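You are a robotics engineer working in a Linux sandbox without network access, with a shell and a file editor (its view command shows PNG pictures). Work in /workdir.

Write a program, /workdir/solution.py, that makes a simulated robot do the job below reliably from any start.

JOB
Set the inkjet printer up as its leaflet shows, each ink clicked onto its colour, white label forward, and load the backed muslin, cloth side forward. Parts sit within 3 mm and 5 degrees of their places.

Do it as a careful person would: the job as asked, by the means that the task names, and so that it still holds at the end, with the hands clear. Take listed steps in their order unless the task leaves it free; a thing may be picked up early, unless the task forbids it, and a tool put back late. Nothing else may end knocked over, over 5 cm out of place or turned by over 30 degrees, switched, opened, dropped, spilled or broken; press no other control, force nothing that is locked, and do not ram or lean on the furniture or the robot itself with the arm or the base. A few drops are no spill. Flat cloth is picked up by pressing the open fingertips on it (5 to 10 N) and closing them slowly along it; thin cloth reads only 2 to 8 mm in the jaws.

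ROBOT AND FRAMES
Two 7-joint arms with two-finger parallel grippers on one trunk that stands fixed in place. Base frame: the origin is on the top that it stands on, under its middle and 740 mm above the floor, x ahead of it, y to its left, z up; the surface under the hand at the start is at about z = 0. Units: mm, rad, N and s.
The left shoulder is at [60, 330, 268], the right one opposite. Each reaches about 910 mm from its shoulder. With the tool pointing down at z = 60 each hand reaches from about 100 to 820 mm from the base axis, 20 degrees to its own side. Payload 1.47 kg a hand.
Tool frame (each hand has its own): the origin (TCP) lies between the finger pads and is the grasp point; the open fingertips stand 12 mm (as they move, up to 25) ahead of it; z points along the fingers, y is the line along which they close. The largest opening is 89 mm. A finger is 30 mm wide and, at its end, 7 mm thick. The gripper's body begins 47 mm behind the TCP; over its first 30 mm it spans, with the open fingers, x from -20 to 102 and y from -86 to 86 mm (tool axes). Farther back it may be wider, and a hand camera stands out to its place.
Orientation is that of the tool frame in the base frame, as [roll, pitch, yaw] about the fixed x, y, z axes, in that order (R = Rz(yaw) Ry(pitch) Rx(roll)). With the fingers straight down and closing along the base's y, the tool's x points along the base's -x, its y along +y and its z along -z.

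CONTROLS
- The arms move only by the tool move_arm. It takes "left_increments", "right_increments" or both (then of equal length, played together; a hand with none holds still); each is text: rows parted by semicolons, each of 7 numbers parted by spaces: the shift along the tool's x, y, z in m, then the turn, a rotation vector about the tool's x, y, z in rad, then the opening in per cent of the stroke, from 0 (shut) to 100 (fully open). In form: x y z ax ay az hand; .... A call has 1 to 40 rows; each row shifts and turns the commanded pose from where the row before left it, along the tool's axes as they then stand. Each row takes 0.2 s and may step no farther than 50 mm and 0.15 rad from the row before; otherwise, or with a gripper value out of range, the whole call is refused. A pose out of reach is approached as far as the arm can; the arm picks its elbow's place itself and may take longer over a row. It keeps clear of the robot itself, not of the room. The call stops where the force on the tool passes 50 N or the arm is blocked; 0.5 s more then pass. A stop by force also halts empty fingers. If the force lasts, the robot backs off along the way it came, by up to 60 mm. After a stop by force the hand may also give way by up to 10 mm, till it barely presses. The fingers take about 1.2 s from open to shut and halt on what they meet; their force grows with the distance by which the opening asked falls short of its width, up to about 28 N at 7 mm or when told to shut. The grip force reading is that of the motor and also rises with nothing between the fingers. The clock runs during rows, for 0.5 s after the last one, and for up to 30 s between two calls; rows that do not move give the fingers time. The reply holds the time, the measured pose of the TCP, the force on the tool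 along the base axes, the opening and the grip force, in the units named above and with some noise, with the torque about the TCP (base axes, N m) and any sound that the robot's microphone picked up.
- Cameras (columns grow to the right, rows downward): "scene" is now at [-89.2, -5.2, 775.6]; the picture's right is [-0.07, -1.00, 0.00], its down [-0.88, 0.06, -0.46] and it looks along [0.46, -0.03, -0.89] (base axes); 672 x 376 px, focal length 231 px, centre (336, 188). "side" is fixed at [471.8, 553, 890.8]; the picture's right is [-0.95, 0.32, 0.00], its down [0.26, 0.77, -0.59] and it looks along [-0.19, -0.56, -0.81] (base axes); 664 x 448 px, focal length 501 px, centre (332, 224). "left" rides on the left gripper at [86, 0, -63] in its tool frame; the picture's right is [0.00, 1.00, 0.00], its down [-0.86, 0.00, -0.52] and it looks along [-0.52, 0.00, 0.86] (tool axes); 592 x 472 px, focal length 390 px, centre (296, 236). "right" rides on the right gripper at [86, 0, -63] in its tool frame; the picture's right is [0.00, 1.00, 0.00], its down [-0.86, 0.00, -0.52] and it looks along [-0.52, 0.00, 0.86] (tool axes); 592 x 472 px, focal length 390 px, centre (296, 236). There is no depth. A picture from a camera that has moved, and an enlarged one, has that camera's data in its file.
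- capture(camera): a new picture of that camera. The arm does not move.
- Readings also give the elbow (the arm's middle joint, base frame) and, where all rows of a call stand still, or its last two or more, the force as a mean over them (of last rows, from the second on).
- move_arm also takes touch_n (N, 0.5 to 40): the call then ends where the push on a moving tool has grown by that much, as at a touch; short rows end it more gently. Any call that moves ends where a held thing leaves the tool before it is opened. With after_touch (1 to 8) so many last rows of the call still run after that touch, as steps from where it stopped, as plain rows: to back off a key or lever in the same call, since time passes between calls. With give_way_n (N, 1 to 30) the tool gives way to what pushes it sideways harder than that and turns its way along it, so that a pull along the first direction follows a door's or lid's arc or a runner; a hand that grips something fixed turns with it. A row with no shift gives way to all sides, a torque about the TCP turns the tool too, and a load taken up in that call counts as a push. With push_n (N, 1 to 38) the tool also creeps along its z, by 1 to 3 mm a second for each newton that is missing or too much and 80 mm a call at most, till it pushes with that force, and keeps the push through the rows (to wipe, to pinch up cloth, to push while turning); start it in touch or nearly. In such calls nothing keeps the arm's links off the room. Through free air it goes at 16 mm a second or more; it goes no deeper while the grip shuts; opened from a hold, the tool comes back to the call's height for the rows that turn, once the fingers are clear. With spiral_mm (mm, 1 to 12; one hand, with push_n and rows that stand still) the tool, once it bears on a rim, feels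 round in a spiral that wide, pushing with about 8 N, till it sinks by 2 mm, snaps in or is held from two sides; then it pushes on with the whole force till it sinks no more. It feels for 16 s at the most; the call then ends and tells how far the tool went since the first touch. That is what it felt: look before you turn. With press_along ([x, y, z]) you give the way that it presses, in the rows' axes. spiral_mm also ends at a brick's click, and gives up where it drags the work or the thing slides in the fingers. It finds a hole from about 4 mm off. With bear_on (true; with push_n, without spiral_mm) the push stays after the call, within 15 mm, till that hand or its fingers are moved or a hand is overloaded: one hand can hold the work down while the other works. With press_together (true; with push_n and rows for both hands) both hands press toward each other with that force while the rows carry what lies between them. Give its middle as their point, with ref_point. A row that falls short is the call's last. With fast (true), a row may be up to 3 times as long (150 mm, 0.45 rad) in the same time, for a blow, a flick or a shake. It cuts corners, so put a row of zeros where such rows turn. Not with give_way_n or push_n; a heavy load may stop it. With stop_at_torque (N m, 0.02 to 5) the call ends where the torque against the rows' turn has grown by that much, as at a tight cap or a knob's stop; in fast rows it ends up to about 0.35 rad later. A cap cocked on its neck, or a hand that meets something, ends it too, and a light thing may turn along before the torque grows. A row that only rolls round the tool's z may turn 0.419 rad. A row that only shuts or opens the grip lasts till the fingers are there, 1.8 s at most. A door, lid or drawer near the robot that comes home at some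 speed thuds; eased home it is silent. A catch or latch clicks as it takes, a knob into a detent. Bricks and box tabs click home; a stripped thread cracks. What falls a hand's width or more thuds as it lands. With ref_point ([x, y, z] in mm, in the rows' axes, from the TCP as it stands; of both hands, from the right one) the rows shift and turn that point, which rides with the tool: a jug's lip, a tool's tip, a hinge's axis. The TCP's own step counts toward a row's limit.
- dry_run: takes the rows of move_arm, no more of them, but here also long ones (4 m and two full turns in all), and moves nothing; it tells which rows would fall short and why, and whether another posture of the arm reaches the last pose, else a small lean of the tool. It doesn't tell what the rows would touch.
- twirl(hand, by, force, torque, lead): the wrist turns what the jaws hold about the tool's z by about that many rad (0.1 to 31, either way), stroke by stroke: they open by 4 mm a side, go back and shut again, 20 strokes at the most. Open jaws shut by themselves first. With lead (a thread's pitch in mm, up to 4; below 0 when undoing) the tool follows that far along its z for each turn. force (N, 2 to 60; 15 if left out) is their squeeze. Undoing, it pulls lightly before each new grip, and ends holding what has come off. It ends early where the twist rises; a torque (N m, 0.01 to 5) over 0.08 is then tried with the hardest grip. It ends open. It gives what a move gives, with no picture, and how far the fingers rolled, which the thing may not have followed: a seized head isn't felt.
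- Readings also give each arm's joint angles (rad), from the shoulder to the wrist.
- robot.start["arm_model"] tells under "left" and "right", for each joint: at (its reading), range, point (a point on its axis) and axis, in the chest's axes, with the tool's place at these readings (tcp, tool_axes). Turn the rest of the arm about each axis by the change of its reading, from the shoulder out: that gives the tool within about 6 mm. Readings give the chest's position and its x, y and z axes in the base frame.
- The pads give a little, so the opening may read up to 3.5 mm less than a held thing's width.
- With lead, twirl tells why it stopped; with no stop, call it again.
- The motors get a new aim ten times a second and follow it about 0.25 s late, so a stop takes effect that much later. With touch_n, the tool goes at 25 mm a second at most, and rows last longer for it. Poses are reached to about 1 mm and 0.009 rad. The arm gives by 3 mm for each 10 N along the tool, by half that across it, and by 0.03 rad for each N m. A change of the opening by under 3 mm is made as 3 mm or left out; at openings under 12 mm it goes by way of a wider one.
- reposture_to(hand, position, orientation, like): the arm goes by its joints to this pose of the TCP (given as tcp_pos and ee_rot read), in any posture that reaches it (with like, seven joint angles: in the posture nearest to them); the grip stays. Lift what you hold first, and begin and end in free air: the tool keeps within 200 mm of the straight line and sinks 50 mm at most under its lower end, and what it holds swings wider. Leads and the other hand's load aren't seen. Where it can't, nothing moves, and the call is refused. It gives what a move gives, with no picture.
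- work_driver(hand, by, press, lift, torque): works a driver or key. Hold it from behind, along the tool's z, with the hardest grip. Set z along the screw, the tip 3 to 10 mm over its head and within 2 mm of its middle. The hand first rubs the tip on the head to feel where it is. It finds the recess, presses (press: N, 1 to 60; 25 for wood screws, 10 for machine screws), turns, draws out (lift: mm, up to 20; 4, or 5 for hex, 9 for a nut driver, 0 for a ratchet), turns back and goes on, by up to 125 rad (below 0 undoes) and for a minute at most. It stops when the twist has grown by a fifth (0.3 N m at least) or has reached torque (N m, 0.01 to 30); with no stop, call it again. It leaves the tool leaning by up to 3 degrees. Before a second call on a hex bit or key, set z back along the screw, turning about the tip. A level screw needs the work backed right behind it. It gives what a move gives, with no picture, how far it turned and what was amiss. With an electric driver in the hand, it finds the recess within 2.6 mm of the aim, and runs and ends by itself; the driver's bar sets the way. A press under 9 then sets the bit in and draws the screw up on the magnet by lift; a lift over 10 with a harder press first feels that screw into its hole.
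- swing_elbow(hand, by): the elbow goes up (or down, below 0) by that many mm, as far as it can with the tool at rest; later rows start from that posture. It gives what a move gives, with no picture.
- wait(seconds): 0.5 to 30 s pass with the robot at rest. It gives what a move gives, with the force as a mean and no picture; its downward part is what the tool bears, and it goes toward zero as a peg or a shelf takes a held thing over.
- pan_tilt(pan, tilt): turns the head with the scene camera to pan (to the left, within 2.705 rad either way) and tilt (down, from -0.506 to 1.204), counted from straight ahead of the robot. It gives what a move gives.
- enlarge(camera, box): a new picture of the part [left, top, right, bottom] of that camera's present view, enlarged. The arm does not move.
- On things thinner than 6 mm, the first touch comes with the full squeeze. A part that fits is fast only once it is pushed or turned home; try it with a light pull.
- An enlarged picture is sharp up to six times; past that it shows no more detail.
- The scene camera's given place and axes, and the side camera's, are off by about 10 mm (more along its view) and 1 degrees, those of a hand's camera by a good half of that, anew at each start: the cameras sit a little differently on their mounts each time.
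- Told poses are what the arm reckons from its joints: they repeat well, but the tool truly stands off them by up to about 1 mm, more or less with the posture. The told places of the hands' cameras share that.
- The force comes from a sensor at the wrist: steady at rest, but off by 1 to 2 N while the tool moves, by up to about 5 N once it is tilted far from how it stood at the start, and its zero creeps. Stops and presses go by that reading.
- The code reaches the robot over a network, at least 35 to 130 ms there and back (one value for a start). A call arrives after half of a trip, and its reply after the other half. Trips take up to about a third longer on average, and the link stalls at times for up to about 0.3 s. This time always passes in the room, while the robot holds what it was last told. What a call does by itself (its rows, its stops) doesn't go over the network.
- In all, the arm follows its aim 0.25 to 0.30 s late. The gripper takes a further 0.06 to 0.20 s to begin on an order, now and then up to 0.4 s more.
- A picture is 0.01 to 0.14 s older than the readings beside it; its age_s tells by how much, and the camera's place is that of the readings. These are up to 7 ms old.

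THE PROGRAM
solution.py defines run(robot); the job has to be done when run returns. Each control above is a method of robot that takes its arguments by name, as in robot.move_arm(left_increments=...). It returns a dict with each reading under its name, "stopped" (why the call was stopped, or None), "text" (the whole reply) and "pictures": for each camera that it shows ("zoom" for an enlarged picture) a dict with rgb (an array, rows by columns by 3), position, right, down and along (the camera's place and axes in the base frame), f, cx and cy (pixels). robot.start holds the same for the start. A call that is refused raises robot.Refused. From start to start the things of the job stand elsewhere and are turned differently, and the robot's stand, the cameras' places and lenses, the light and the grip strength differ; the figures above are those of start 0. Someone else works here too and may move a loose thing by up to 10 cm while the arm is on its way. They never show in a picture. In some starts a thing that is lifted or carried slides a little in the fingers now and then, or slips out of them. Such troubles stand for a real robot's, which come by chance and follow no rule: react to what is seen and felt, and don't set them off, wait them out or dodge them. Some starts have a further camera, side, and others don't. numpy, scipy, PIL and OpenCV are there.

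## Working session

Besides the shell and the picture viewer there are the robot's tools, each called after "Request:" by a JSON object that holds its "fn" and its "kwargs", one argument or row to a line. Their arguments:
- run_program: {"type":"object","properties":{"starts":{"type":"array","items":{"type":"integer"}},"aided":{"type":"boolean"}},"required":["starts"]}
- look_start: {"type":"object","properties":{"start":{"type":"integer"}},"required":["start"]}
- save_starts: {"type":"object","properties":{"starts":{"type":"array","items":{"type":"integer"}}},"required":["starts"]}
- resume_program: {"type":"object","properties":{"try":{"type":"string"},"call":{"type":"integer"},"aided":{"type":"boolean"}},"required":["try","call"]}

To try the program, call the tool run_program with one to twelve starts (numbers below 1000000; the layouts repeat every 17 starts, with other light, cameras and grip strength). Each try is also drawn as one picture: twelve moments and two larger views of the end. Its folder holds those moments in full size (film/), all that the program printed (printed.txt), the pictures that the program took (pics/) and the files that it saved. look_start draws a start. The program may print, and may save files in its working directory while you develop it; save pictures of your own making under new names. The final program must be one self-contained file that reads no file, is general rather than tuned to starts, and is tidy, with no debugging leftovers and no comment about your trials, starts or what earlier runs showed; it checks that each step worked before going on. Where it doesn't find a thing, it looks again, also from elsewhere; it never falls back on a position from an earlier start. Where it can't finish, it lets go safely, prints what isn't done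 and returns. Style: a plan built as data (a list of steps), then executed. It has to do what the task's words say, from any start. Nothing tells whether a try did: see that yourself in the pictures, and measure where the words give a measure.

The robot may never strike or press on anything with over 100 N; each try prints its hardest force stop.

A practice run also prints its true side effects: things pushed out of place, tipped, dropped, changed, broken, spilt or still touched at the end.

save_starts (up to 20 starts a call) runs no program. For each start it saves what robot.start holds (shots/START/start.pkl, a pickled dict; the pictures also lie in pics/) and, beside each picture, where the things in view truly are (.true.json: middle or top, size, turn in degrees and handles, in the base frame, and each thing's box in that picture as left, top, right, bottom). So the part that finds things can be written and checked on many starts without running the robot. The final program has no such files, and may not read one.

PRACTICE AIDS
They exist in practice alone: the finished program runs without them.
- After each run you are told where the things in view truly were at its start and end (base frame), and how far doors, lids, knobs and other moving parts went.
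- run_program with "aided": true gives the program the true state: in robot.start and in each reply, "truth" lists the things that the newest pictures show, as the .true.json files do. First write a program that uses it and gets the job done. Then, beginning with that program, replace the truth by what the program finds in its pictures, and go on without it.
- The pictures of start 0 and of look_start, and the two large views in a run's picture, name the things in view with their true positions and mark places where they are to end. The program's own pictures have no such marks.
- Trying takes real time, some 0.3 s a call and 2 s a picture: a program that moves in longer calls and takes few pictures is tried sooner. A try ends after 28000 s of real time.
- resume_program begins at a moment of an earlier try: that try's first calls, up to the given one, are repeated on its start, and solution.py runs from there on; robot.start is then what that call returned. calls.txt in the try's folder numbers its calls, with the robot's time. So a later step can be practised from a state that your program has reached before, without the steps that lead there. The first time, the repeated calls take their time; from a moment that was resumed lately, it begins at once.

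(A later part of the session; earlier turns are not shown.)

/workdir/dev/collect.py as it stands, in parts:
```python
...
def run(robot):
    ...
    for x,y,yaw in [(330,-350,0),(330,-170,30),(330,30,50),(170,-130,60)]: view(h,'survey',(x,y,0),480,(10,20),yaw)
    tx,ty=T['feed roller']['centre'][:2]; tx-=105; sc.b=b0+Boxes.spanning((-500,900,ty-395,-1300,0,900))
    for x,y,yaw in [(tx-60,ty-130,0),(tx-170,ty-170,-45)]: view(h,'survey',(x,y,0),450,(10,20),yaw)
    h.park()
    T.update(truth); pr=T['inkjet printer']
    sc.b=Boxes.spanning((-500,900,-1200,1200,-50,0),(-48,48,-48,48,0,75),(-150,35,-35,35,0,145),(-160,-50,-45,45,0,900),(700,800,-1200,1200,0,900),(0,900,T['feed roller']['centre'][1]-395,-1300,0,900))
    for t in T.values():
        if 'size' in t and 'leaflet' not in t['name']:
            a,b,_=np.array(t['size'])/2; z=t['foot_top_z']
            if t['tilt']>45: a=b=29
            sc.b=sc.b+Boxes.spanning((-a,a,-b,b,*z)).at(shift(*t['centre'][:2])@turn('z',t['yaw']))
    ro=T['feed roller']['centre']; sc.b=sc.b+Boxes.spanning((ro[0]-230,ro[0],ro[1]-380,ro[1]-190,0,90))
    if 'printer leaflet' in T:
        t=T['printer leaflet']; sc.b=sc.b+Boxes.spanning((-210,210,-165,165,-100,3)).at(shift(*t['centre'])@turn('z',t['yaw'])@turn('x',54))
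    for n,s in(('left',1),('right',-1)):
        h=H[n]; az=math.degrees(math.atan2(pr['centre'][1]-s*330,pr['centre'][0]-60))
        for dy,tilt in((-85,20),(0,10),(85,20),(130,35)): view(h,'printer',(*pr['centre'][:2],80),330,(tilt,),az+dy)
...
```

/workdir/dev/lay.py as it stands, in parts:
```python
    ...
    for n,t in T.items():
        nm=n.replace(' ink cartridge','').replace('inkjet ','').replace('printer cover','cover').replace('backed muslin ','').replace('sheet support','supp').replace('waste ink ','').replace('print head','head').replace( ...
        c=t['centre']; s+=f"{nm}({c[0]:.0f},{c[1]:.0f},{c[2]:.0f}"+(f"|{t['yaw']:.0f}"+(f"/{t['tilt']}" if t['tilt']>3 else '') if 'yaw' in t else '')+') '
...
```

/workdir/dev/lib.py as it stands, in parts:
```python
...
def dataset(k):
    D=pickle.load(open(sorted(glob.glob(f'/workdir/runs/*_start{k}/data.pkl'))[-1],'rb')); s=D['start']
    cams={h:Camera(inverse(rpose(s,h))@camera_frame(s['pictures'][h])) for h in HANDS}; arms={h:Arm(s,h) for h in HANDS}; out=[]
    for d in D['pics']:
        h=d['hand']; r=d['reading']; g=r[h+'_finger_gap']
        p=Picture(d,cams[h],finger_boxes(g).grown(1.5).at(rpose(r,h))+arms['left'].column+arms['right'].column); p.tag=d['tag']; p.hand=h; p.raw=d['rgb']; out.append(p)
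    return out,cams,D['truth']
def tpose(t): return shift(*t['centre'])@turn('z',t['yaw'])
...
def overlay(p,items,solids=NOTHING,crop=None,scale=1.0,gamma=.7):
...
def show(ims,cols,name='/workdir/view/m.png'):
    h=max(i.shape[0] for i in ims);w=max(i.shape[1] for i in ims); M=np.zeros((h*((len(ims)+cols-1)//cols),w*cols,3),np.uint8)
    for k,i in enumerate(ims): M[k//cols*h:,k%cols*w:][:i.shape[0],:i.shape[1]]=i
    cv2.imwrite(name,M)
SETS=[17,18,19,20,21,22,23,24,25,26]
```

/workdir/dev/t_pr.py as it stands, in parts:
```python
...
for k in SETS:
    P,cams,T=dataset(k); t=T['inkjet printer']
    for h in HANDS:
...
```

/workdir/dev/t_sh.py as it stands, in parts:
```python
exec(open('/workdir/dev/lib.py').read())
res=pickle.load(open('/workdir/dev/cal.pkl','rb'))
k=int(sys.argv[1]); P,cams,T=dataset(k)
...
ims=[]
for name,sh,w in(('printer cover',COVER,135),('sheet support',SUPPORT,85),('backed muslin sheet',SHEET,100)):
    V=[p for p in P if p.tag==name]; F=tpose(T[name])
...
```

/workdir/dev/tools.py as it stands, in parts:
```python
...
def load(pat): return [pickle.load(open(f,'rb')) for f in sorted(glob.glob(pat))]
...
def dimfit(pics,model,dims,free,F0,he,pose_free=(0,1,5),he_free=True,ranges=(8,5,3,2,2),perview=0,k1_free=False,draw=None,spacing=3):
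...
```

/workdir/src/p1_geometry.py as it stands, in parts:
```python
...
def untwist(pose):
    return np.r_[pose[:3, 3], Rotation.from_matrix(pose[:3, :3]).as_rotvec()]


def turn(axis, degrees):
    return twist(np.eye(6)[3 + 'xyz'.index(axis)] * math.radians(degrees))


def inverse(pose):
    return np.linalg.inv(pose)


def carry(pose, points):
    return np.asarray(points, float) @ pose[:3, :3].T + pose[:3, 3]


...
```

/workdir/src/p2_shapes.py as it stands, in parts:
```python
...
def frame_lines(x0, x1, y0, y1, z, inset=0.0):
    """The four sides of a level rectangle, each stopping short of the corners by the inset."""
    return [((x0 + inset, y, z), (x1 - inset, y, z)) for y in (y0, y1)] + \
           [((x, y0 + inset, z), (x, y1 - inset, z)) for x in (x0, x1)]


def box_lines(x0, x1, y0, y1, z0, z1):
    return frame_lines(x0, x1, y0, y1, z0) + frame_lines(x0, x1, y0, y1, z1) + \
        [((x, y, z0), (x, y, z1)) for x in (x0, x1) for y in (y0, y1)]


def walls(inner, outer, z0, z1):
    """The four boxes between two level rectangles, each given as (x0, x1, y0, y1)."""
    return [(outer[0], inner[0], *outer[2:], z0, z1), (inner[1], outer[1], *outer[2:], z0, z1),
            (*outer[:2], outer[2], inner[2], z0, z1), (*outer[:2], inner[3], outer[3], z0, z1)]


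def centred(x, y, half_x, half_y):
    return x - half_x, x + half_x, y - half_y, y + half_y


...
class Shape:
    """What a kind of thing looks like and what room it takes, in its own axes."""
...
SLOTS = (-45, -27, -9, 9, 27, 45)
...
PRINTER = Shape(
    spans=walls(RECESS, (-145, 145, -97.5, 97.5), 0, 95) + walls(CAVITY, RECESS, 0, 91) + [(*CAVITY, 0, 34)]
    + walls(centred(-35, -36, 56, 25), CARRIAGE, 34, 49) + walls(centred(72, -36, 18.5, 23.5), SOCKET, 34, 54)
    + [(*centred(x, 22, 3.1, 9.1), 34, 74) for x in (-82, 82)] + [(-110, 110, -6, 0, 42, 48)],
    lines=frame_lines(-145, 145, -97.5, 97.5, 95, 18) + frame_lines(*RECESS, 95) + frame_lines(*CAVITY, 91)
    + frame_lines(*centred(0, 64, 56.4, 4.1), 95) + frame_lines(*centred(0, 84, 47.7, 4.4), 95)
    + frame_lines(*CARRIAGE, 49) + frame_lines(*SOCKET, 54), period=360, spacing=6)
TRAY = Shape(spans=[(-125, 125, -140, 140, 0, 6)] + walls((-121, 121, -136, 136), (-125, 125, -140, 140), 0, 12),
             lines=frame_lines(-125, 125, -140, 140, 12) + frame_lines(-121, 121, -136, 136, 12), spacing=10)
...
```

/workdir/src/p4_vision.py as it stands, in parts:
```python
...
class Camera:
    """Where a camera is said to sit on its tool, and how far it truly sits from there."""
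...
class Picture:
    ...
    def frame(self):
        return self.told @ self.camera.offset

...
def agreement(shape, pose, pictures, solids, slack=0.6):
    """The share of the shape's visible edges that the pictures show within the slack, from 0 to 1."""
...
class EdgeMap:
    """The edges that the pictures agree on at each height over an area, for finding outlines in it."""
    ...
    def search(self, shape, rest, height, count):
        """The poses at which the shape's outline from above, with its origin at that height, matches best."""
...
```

View /workdir/view/m.png

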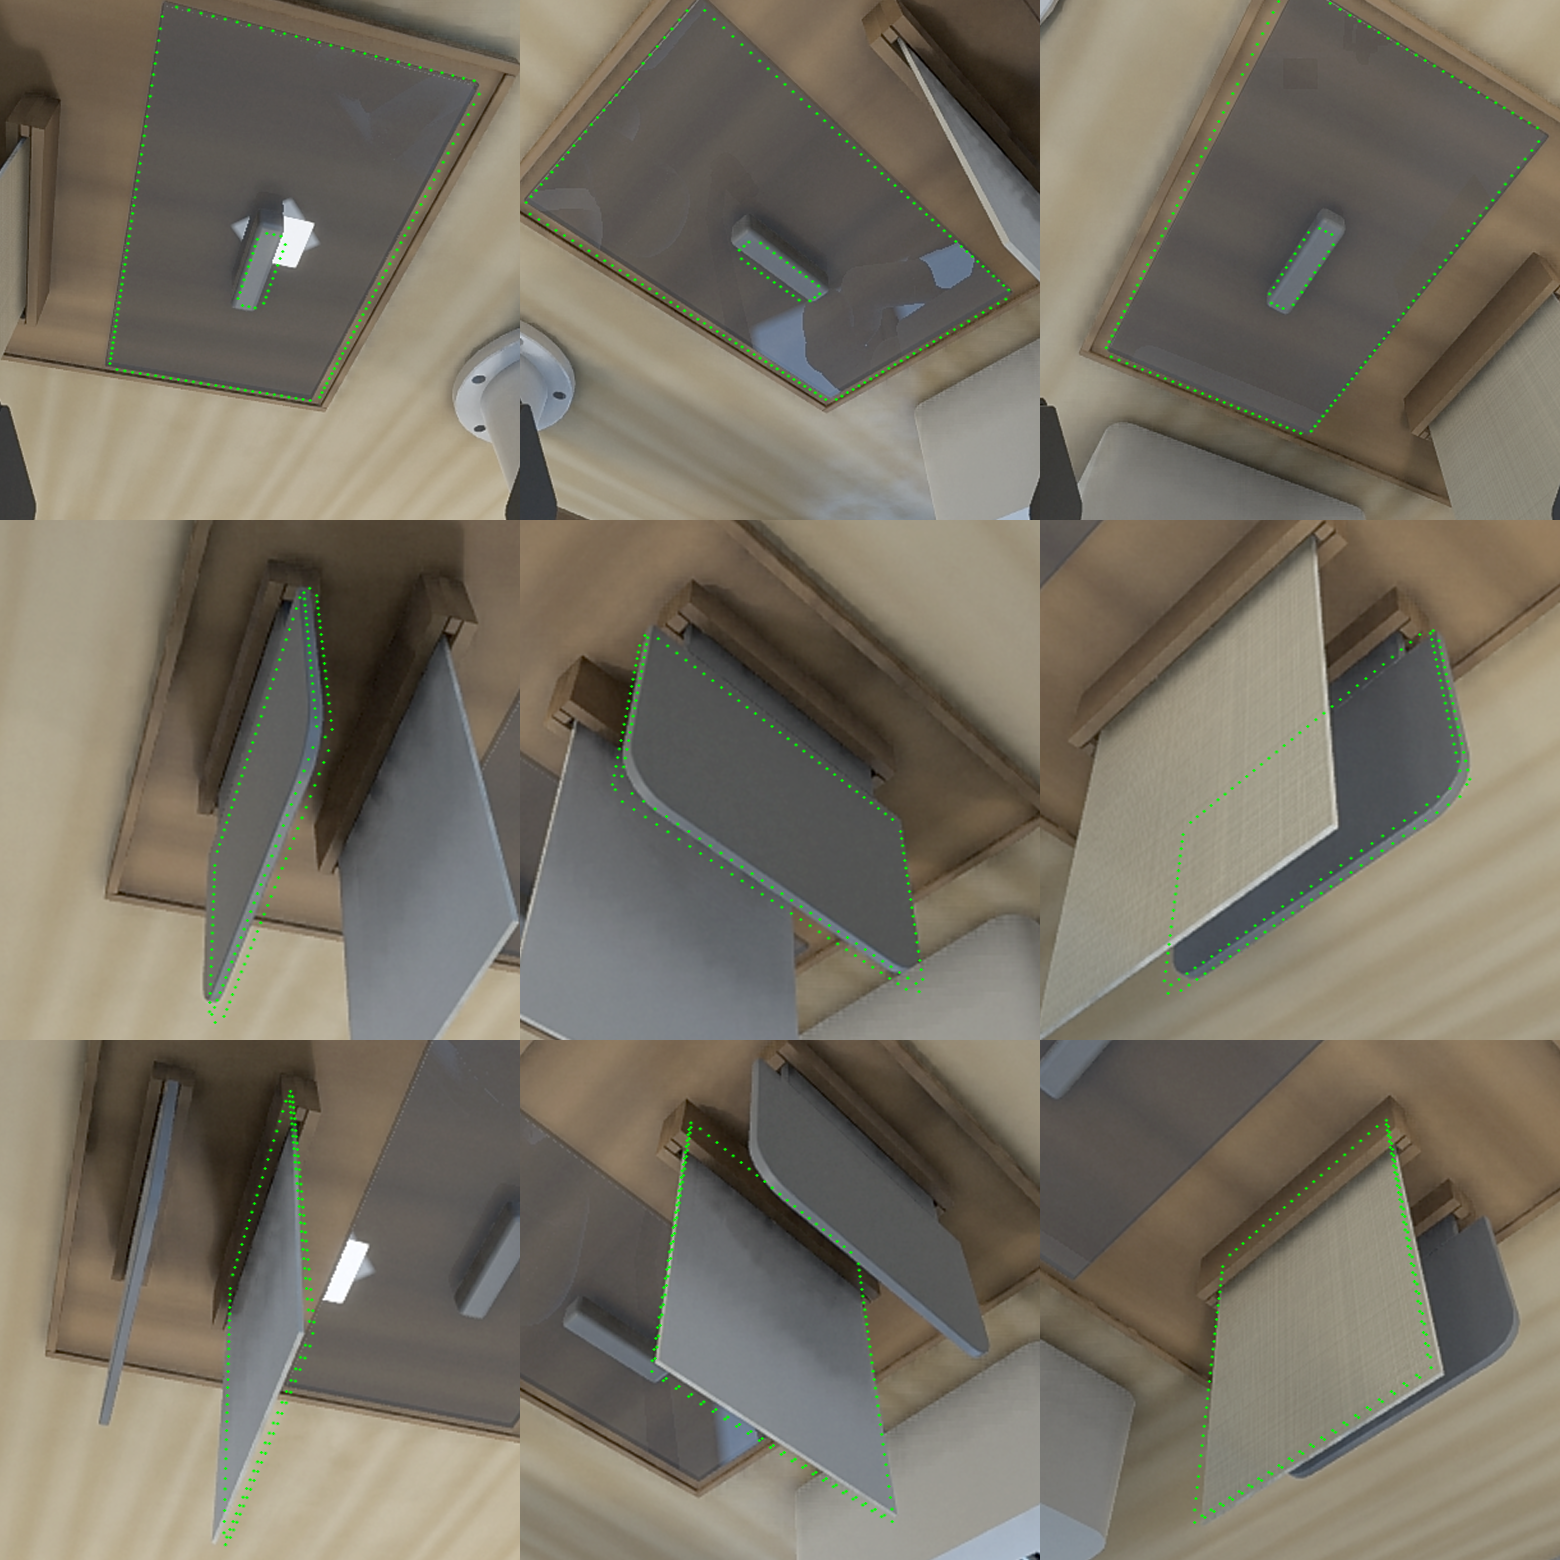

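```bash
cd /workdir; cat > dev/t_dim.py <<'E'
exec(open('/workdir/dev/lib.py').read())
import tools,io,contextlib
res=pickle.load(open('/workdir/dev/cal.pkl','rb'))
def B(*s): return [((a,c,e),(b,d,f)) for a,b,c,d,e,f in s]
def cover(d): return frame_lines(-d['x'],d['x'],-d['y'],d['y'],d['z'])+frame_lines(-d['hx'],d['hx'],-d['hy'],d['hy'],d['hz'],4),B((-d['hx'],d['hx'],-d['hy'],d['hy'],0,d['hz']))
def supp(d):
    x,t,s,y=d['x'],d['t'],d['s'],d['y']
    return [l for yy in(-y,y) for l in[((-x+16,yy,t),(x-16,yy,t)),((-x,yy,s+4),(-x,yy,t-16)),((x,yy,s+4),(x,yy,t-16)),((-x+4,yy,s),(-47,yy,s)),((47,yy,s),(x-4,yy,s))]],B((-x,x,-y,y,s,t))
def sheet(d):
    x,t,y=d['x'],d['t'],.65
    return [l for yy in(-y,y) for l in[((-x,yy,t),(x,yy,t)),((-x,yy,60),(-x,yy,t)),((x,yy,60),(x,yy,t))]],B((-x,x,-y,y,0,t))
def tray(d):
    x,y,z,w=d['x'],d['y'],d['z'],d['w']
    return frame_lines(-x,x,-y,y,z)+frame_lines(-x+w,x-w,-y+w,y-w,z)+frame_lines(-x,x,-y,y,0)+frame_lines(-x+w,x-w,-y+w,y-w,6),B((-x,x,-y,y,0,6),*walls((-x+w,x-w,-y+w,y-w),(-x,x,-y,y),0,z))
def ink(d):
    x,y,z=d['x'],d['y'],d['z']
    return [l for l in box_lines(-x,x,-y,y,0,z) if not(l[0][2]==z and l[1][2]==z)]+[((s*x,-4,z),(s*x,y,z)) for s in(-1,1)]+[((-x,y,z),(x,y,z))]+frame_lines(-d['lx'],d['lx'],d['l0'],d['l1'],z+.3),B((-x,x,-y,y,0,z))
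def pad(d):
    x,y,z=d['x'],d['y'],d['z']
    return box_lines(-x,x,-y,y,0,z)+[l for i in range(-2,3) for l in frame_lines(*centred(0,i*d['p'],d['sx'],d['sy']),z+.3)],B((-x,x,-y,y,0,z))
def head(d):
    x,y,z=d['x'],d['y'],d['z']
    return box_lines(-x,x,-y,y,0,z)+[l for c in SLOTS for l in frame_lines(*centred(c,0,d['sx'],d['sy']),z)],B((-x,x,-y,y,0,z-.01))
J={'cover':('printer cover',cover,dict(x=113.5,y=68.5,z=3,hx=25,hy=6,hz=19),(0,1,5)),'supp':('sheet support',supp,dict(x=60,t=105,s=30,y=2),(0,1,3,5)),
'sheet':('backed muslin sheet',sheet,dict(x=52.5,t=148),(0,1,3,5)),'tray':('printer cover board',tray,dict(x=125,y=140,z=12,w=4),(0,1,5)),
'ink':('blue ink cartridge',ink,dict(x=7,y=21,z=40,lx=6,l0=-20,l1=-8),(0,1,5)),'pad':('waste ink pad',pad,dict(x=18,y=23,z=44,p=7.5,sx=14,sy=2.2),(0,1,5)),
'head':('print head',head,dict(x=55.5,y=24.5,z=22,sx=7.5,sy=21.5),(0,1,5))}
for key in sys.argv[1:]:
    name,model,dims,free=J[key]; out=[]
    for k in SETS:
        D=pickle.load(open(sorted(glob.glob(f'/workdir/runs/*_start{k}/data.pkl'))[-1],'rb'))
        if name not in D['truth']: continue
        t=D['truth'][name]
        if t['tilt']>45: continue
        V=[p for p in D['pics'] if p['tag']==name.replace(' board','')]; h=V[0]['hand']; F=tpose(t); F[2,3]=t['foot_top_z'][0]; F[:2,3]+=res[k,h][0][:2,3]-D['truth']['inkjet printer']['centre'][:2]
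        with contextlib.redirect_stdout(io.StringIO()):
            G,_,d=tools.dimfit(V,model,dims,list(dims),F,untwist(res[k,h][1])*[1,1,1,1e3,1e3,1e3],pose_free=free,he_free=False,ranges=(6,4,3,2,2),perview=1)
        out.append(list(d.values())+list((untwist(inverse(F)@G)*[1,1,1,57,57,57])[[0,1,3]]))
    print(key,list(dims)); print(np.array(out)); print('median',np.median(out,0))
E
python3 dev/t_dim.py cover supp sheet tray ink pad head 2>&1 | grep -v "^ \[" 
```

```text
cover ['x', 'y', 'z', 'hx', 'hy', 'hz']
[[113.77  68.6    2.3   27.92   6.09  18.3   -0.48  -1.46   0.  ]
median [113.88  68.65   2.32  27.99   5.83  18.    -0.06  -0.04   0.  ]
supp ['x', 't', 's', 'y']
[[ 60.   104.33  29.51   1.72   0.63  -0.65   0.18]
median [ 59.97 104.85  29.77   1.72   0.53   0.16   0.29]
sheet ['x', 't']
[[ 52.79 147.72   0.43  -2.72  -1.73]
median [ 52.73 148.24   0.21  -2.38  -1.67]
tray ['x', 'y', 'z', 'w']
[[134.12 151.52   6.09   4.6   67.34  64.96   0.  ]
median [125.29 140.08   6.1    4.27   2.39   0.09   0.  ]
ink ['x', 'y', 'z', 'lx', 'l0', 'l1']
[[  7.11  20.99  39.86   5.62 -20.31  -5.86   1.51   0.06   0.  ]
median [  7.04  20.93  39.86   5.62 -20.31  -5.86   0.78  -0.05   0.  ]
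pad ['x', 'y', 'z', 'p', 'sx', 'sy']
[[17.64 22.71 43.68  6.99 12.12  2.19  0.01  0.49  0.  ]
median [17.81 22.86 43.86  7.02 12.15  2.09 -0.03  0.2   0.  ]
head ['x', 'y', 'z', 'sx', 'sy']
[[ 56.2   25.43  21.7    8.71  22.92  18.51 -41.82   0.  ]
median [55.76 25.11 21.27  8.98 22.83  0.62 -3.12  0.  ]
```

```bash
cd /workdir; cat > dev/t_sh.py <<'E'
exec(open('/workdir/dev/lib.py').read())
res=pickle.load(open('/workdir/dev/cal.pkl','rb')); ims=[]
for k in (19,21):
    P,cams,T=dataset(k)
    for h in HANDS: cams[h].offset=res[k,h][1]
    V=[p for p in P if p.tag=='print head']; F=fit(HEAD,tpose(T['print head']),V,NOTHING,reaches=(2,1.5,1)); print(untwist(inverse(tpose(T['print head']))@F),agreement(HEAD,F,V,NOTHING))
    ims.append(overlay(V[k%2-1],[(HEAD,F)],crop=(F[:3,3],68),scale=600,gamma=.5)); ims.append(overlay(V[k==19],[],crop=(F[:3,3],68),scale=600,gamma=.5))
    V=[p for p in P if p.tag=='feed roller']; F=fit(ROLLER,tpose(T['feed roller']),V,NOTHING,reaches=(3,1.5,1)); print(untwist(inverse(tpose(T['feed roller']))@F),agreement(ROLLER,F,V,NOTHING))
    ims.append(overlay(V[0],[(ROLLER,F)],crop=(carry(F,[-50*(1 if k==19 else -1),0,0]),80),scale=600,gamma=.6))
show(ims,3)
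E
python3 dev/t_sh.py
```

```text
[ 0.21  0.88 -0.89 -0.01 -0.   -0.  ] 0.6885024240607809
[ 0.29  0.99 -0.45 -0.   -0.    0.  ] 0.6411462159570978
[-0.74  0.6  -0.56 -0.   -0.   -0.  ] 0.7212635469505103
[-0.75  0.26 -0.43  0.   -0.    0.  ] 0.7183569092523158
```

View /workdir/view/m.png

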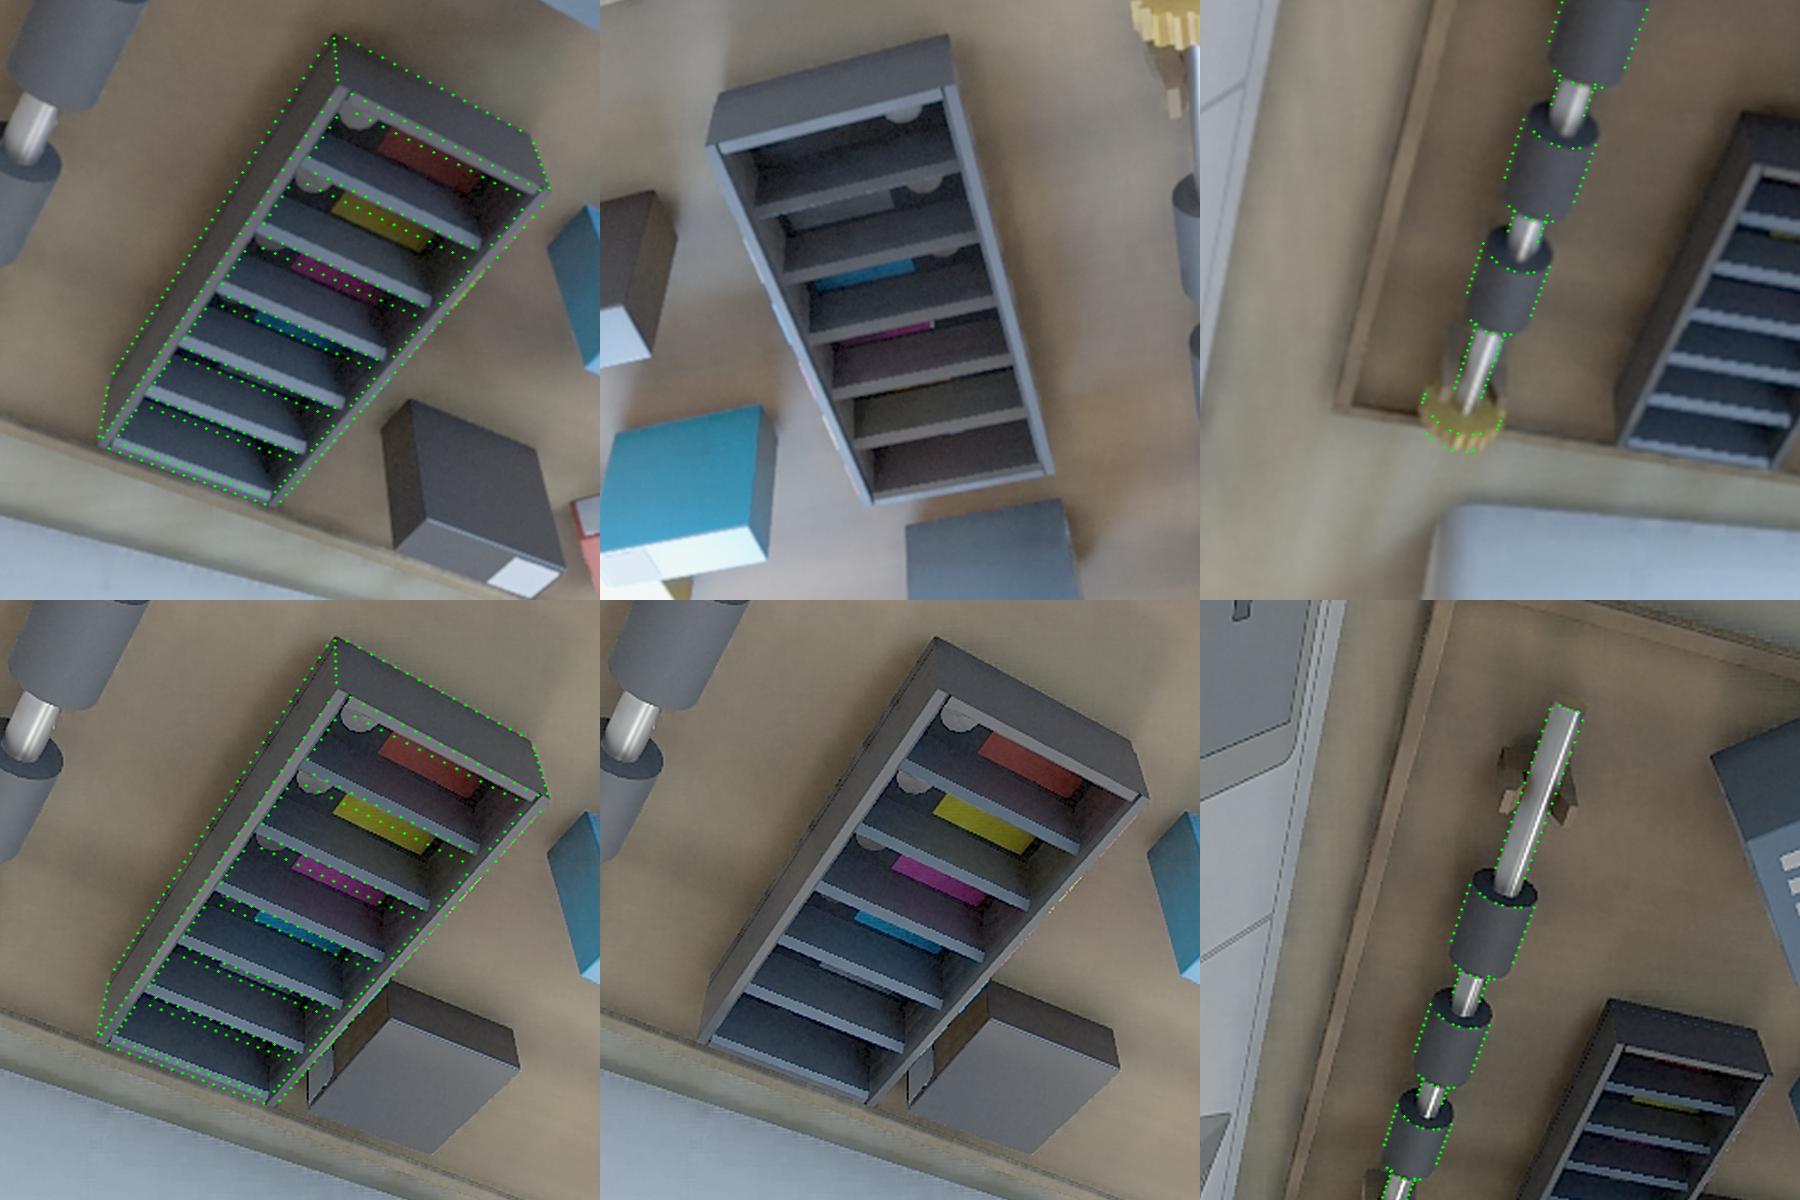

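```bash
cd /workdir; python3 - <<'E'
p='dev/t_dim.py'; s=open(p).read()
s=s.replace("""    return box_lines(-x,x,-y,y,0,z)+[l for c in SLOTS for l in frame_lines(*centred(c,0,d['sx'],d['sy']),z)],B((-x,x,-y,y,0,z-.01))""",
"""    ix,iy,iz=d['ix'],d['iy'],d['iz']
    return box_lines(-x,x,-y,y,0,z)+frame_lines(-ix,ix,-iy,iy,iz)+[((c+9+s*d['w'],-19,d['dz']),(c+9+s*d['w'],19,d['dz'])) for c in SLOTS[:-1] for s in(-1,1)],B(*walls((-ix,ix,-iy,iy),(-x,x,-y,y),0,iz),(-x,x,-y,y,0,10))""")
s=s.replace("dict(x=55.5,y=24.5,z=22,sx=7.5,sy=21.5)","dict(x=55.5,y=24.5,z=22,ix=52.5,iy=21.5,iz=19,w=1.5,dz=18)")
s=s.replace("+frame_lines(-x,x,-y,y,0)+frame_lines(-x+w,x-w,-y+w,y-w,6)","").replace("z=12,w=4","z=8,w=4").replace("if t['tilt']>45: continue","if t['tilt']>45 or k in(17,22): continue")
open(p,'w').write(s)
E
python3 dev/t_dim.py head tray; cat > dev/t_sh.py <<'E'
exec(open('/workdir/dev/lib.py').read())
import tools
ims=[]
for f,c,w in(('tr3z',(459,-452,6),30),('tr2z',(459,-452,6),30),('tr3z',(370,-325,25),30),('tr0z',(370,-300,25),30),('tr2z',(370,-300,25),30),('tr5z',(370,-300,25),30)):
    d=pickle.load(open(f'/workdir/runs/004_start2/{f}.pkl','rb')); p=Picture(d,Camera(np.eye(4),tools.D([3.1,-.55,15.3,-7.9,-2.9,.6])),NOTHING); p.raw=d['rgb']
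    ims.append(overlay(p,[],crop=(np.array(c,float),w),scale=400,gamma=.55))
show(ims,3)
E
python3 dev/t_sh.py
```

```text
head ['x', 'y', 'z', 'ix', 'iy', 'iz', 'w', 'dz']
[[55.62 24.51 21.51 52.56 21.39 20.    1.49 17.6  -0.82  0.66  0.  ]
 [55.68 24.7  21.26 52.42 21.41 19.54  1.71 17.36  1.05  0.37  0.  ]
 [55.71 24.45 21.47 53.17 22.16 18.84  1.67 17.57  0.32  0.31  0.  ]
 [55.52 24.6  21.44 53.36 22.35 21.49  1.59 17.66  0.51 -1.28  0.  ]
 [55.11 24.48 21.52 52.91 21.26 20.06  1.43 18.44 -0.48 -0.73  0.  ]
 [55.56 24.52 21.43 52.47 21.24 19.96  1.54 17.55 -0.1   0.44  0.  ]
 [55.58 24.46 21.52 53.23 22.11 19.08  1.51 17.58  0.25  0.36  0.  ]
 [55.68 24.46 21.55 52.46 21.42 20.1   1.57 17.7  -0.09 -0.82  0.  ]]
median [55.6  24.49 21.49 52.73 21.42 19.98  1.55 17.59  0.08  0.33  0.  ]
tray ['x', 'y', 'z', 'w']
[[124.66 139.51   8.9    4.29  -0.79   0.88   0.  ]
 [124.94 140.11   7.8    4.31   0.65  -0.53   0.  ]
 [122.65 136.56  13.03   4.21  -9.1    7.61   0.  ]
 [124.93 137.33   8.52   4.42   0.42  -2.96   0.  ]
 [124.66 141.27   7.89   4.3   -0.62   0.53   0.  ]
 [124.61 139.78   8.06   4.24   0.53  -0.28   0.  ]
 [125.45 142.47   6.44   4.29   1.52   1.     0.  ]
 [125.5  140.73   7.2    4.27   1.18   3.35   0.  ]]
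median [124.8  139.95   7.97   4.29   0.47   0.71   0.  ]
```

View /workdir/view/m.png

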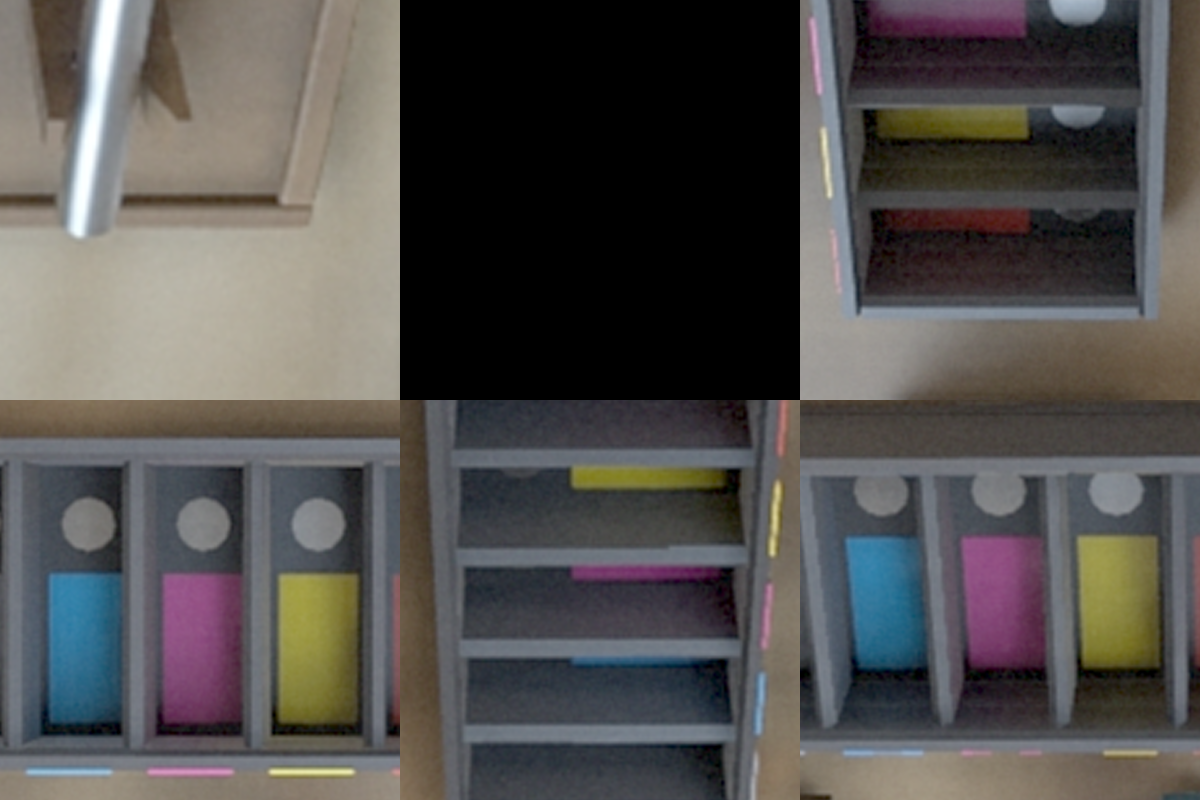

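```bash
cd /workdir; python3 - <<'E'
p='src/p2_shapes.py'; s=open(p).read()
old=s[s.index("TRAY = Shape"):]
new='''TRAY = Shape(spans=[(-125, 125, -140, 140, 0, 6)] + walls((-121, 121, -136, 136), (-125, 125, -140, 140), 0, 8.5),
             lines=frame_lines(-125, 125, -140, 140, 8), spacing=10)
ROLLER = Shape(spans=[(-106, 106, -2.8, 2.8, -2.8, 2.8)] + [(x - 12, x + 12, -6.3, 6.3, -6.3, 6.3) for x in (-42, 0, 42)]
               + [(-102, -94, -8, 8, -8, 8)], lines=[], period=360,
               rods=[(x - 12, x + 12, 9, (x - 12, x + 12)) for x in (-42, 0, 42)]
               + [(-92, -56, 4, ()), (-28, -14, 4, ()), (14, 28, 4, ()), (56, 106, 4, (106,)), (-102, -94, 11.5, (-102, -94))])
PAD = Shape(spans=[(-18, 18, -23, 23, -22, 22)],
            lines=box_lines(-17.85, 17.85, -22.85, 22.85, -22, 21.9)
            + [((-12, y + side, 22.2), (12, y + side, 22.2)) for y in range(-14, 15, 7) for side in (-2.05, 2.05)])
HEAD = Shape(spans=walls((-53.5, 53.5, -22.5, 22.5), (-55.5, 55.5, -24.5, 24.5), -11, 10.5) + [(-55.5, 55.5, -24.5, 24.5, -11, -6)]
             + [(x + 7.5, x + 10.5, -22, 22, -11, 6.6) for x in SLOTS[:-1]],
             lines=box_lines(-55.5, 55.5, -24.5, 24.5, -11, 10.5)
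             + [((x + side, -20, 6.6), (x + side, 20, 6.6)) for x in SLOTS[:-1] for side in (7.5, 10.5)])
CARTRIDGE = Shape(spans=[(-7, 7, -21, 21, -20, 20)], lines=box_lines(-7, 7, -21, 21, -20, 20),
                  rests=[np.eye(4), turn('y', 90)])
COVER = Shape(spans=[(-113.7, 113.7, -68.6, 68.6, -9.5, -6.5), (-28, 28, -7, 7, -7, 9.5)],
              lines=frame_lines(-113.7, 113.7, -68.6, 68.6, -7) + frame_lines(-28, 28, -6, 6, 8.5, 3), spacing=5)
SUPPORT = Shape(spans=[(-60, 60, -1.8, 1.8, -22.5, 52.5), (-45, 45, -1.8, 1.8, -52.5, -22.5)], spacing=4,
                lines=[line for y in (-1.8, 1.8) for s in (-1, 1) for line in (
                    ((0, y, 52.5), (s * 46, y, 52.5)), ((s * 60, y, -22), (s * 60, y, 38)), ((s * 45, y, -22.5), (s * 60, y, -22.5)),
                    ((s * 45, y, -52), (s * 45, y, -23)), ((0, y, -52.5), (s * 45, y, -52.5)))])
SHEET = Shape(spans=[(-52.5, 52.5, -0.65, 0.65, -74, 74)], lines=box_lines(-52.5, 52.5, -0.65, 0.65, -74, 74), spacing=5)
'''
open(p,'w').write(s.replace(old,new))
E
cat > dev/t_det.py <<'E'
exec(open('/workdir/dev/lib.py').read())
res=pickle.load(open('/workdir/dev/cal.pkl','rb'))
s=pickle.load(open('/workdir/shots/0/start.pkl','rb'))['pictures']['side']; p=Picture(s,Camera(np.eye(4)),NOTHING)
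def ray(u,v): return p.frame[:3,:3]@np.r_[(np.array([u,v])-p.middle)/p.focal,1]
for u,v,z in((99,22,265),(221,218,0),(138,241,0),(104,165,265)): d=ray(u,v); print(p.eye+d*(z-p.eye[2])/d[2])
for k in SETS:
    P,cams,T=dataset(k); t0=time.time()
    for h in HANDS: cams[h].offset=res[k,h][1]
    V=[p for p in P if p.tag=='survey']; S=PRINTER.solid.at(res[k,'right'][0])
    E=EdgeMap(V,(0,560,-720,680),3.0,S); out=f'{k} '
    def rep(sh,E,rest,z,n,names):
        global out
        for c in E.search(sh,rest,z,n):
            c=fit(sh,c,V,S,(5,5,3,.003,.003,.1),reaches=(4,2.5,1.5,1)); a=agreement(sh,c,V,S,1.0)
            m=[(np.linalg.norm(c[:2,3]-T[nm]['centre'][:2]),nm) for nm in T if any(w in nm for w in names)]
            d,nm=min(m) if m else (99,'?'); out+=f"{a:.2f}{'*' if d<4 else '(%d)'%d} "
        out+='| '
    rep(TRAY,E,np.eye(4),0,3,['board']); rep(COVER,E,np.eye(4),15.5,2,['printer cover']); t1=time.time()
    E=EdgeMap(V,(0,520,-720,100),1.5,S)
    rep(ROLLER,E,np.eye(4),22,2,['roller']); rep(HEAD,E,np.eye(4),14,2,['head']); rep(PAD,E,np.eye(4),25,2,['pad']); out+='\n     '
    rep(CARTRIDGE,E,np.eye(4),23,6,['cartridge']); rep(CARTRIDGE,E,turn('y',90),10,9,['cartridge'])
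    print(out,'lying',sum(t['tilt']>45 for n,t in T.items() if 'cartr' in n),round(t1-t0,1),round(time.time()-t1,1))
E
python3 dev/t_det.py
```

```text
[ 636.36 -547.6   265.  ]
[ 494.8  -149.12    0.  ]
[ 675.03 -144.81    0.  ]
[ 653.08 -112.26  265.  ]Traceback (most recent call last):
  File "/workdir/dev/t_det.py", line 18, in <module>
    rep(TRAY,E,np.eye(4),0,3,['board']); rep(COVER,E,np.eye(4),15.5,2,['printer cover']); t1=time.time()
    ~~~^^^^^^^^^^^^^^^^^^^^^^^^^^^^^^^^
  File "/workdir/dev/t_det.py", line 13, in rep
    for c in E.search(sh,rest,z,n):
             ~~~~~~~~^^^^^^^^^^^^^
  File "/workdir/src/p4_vision.py", line 184, in search
    reach = np.linalg.norm(points[:, :2], axis=1).max()
    return umr_maximum(a, axis, None, out, keepdims, initial, where)
ValueError: zero-size array to reduction operation maximum which has no identity
```

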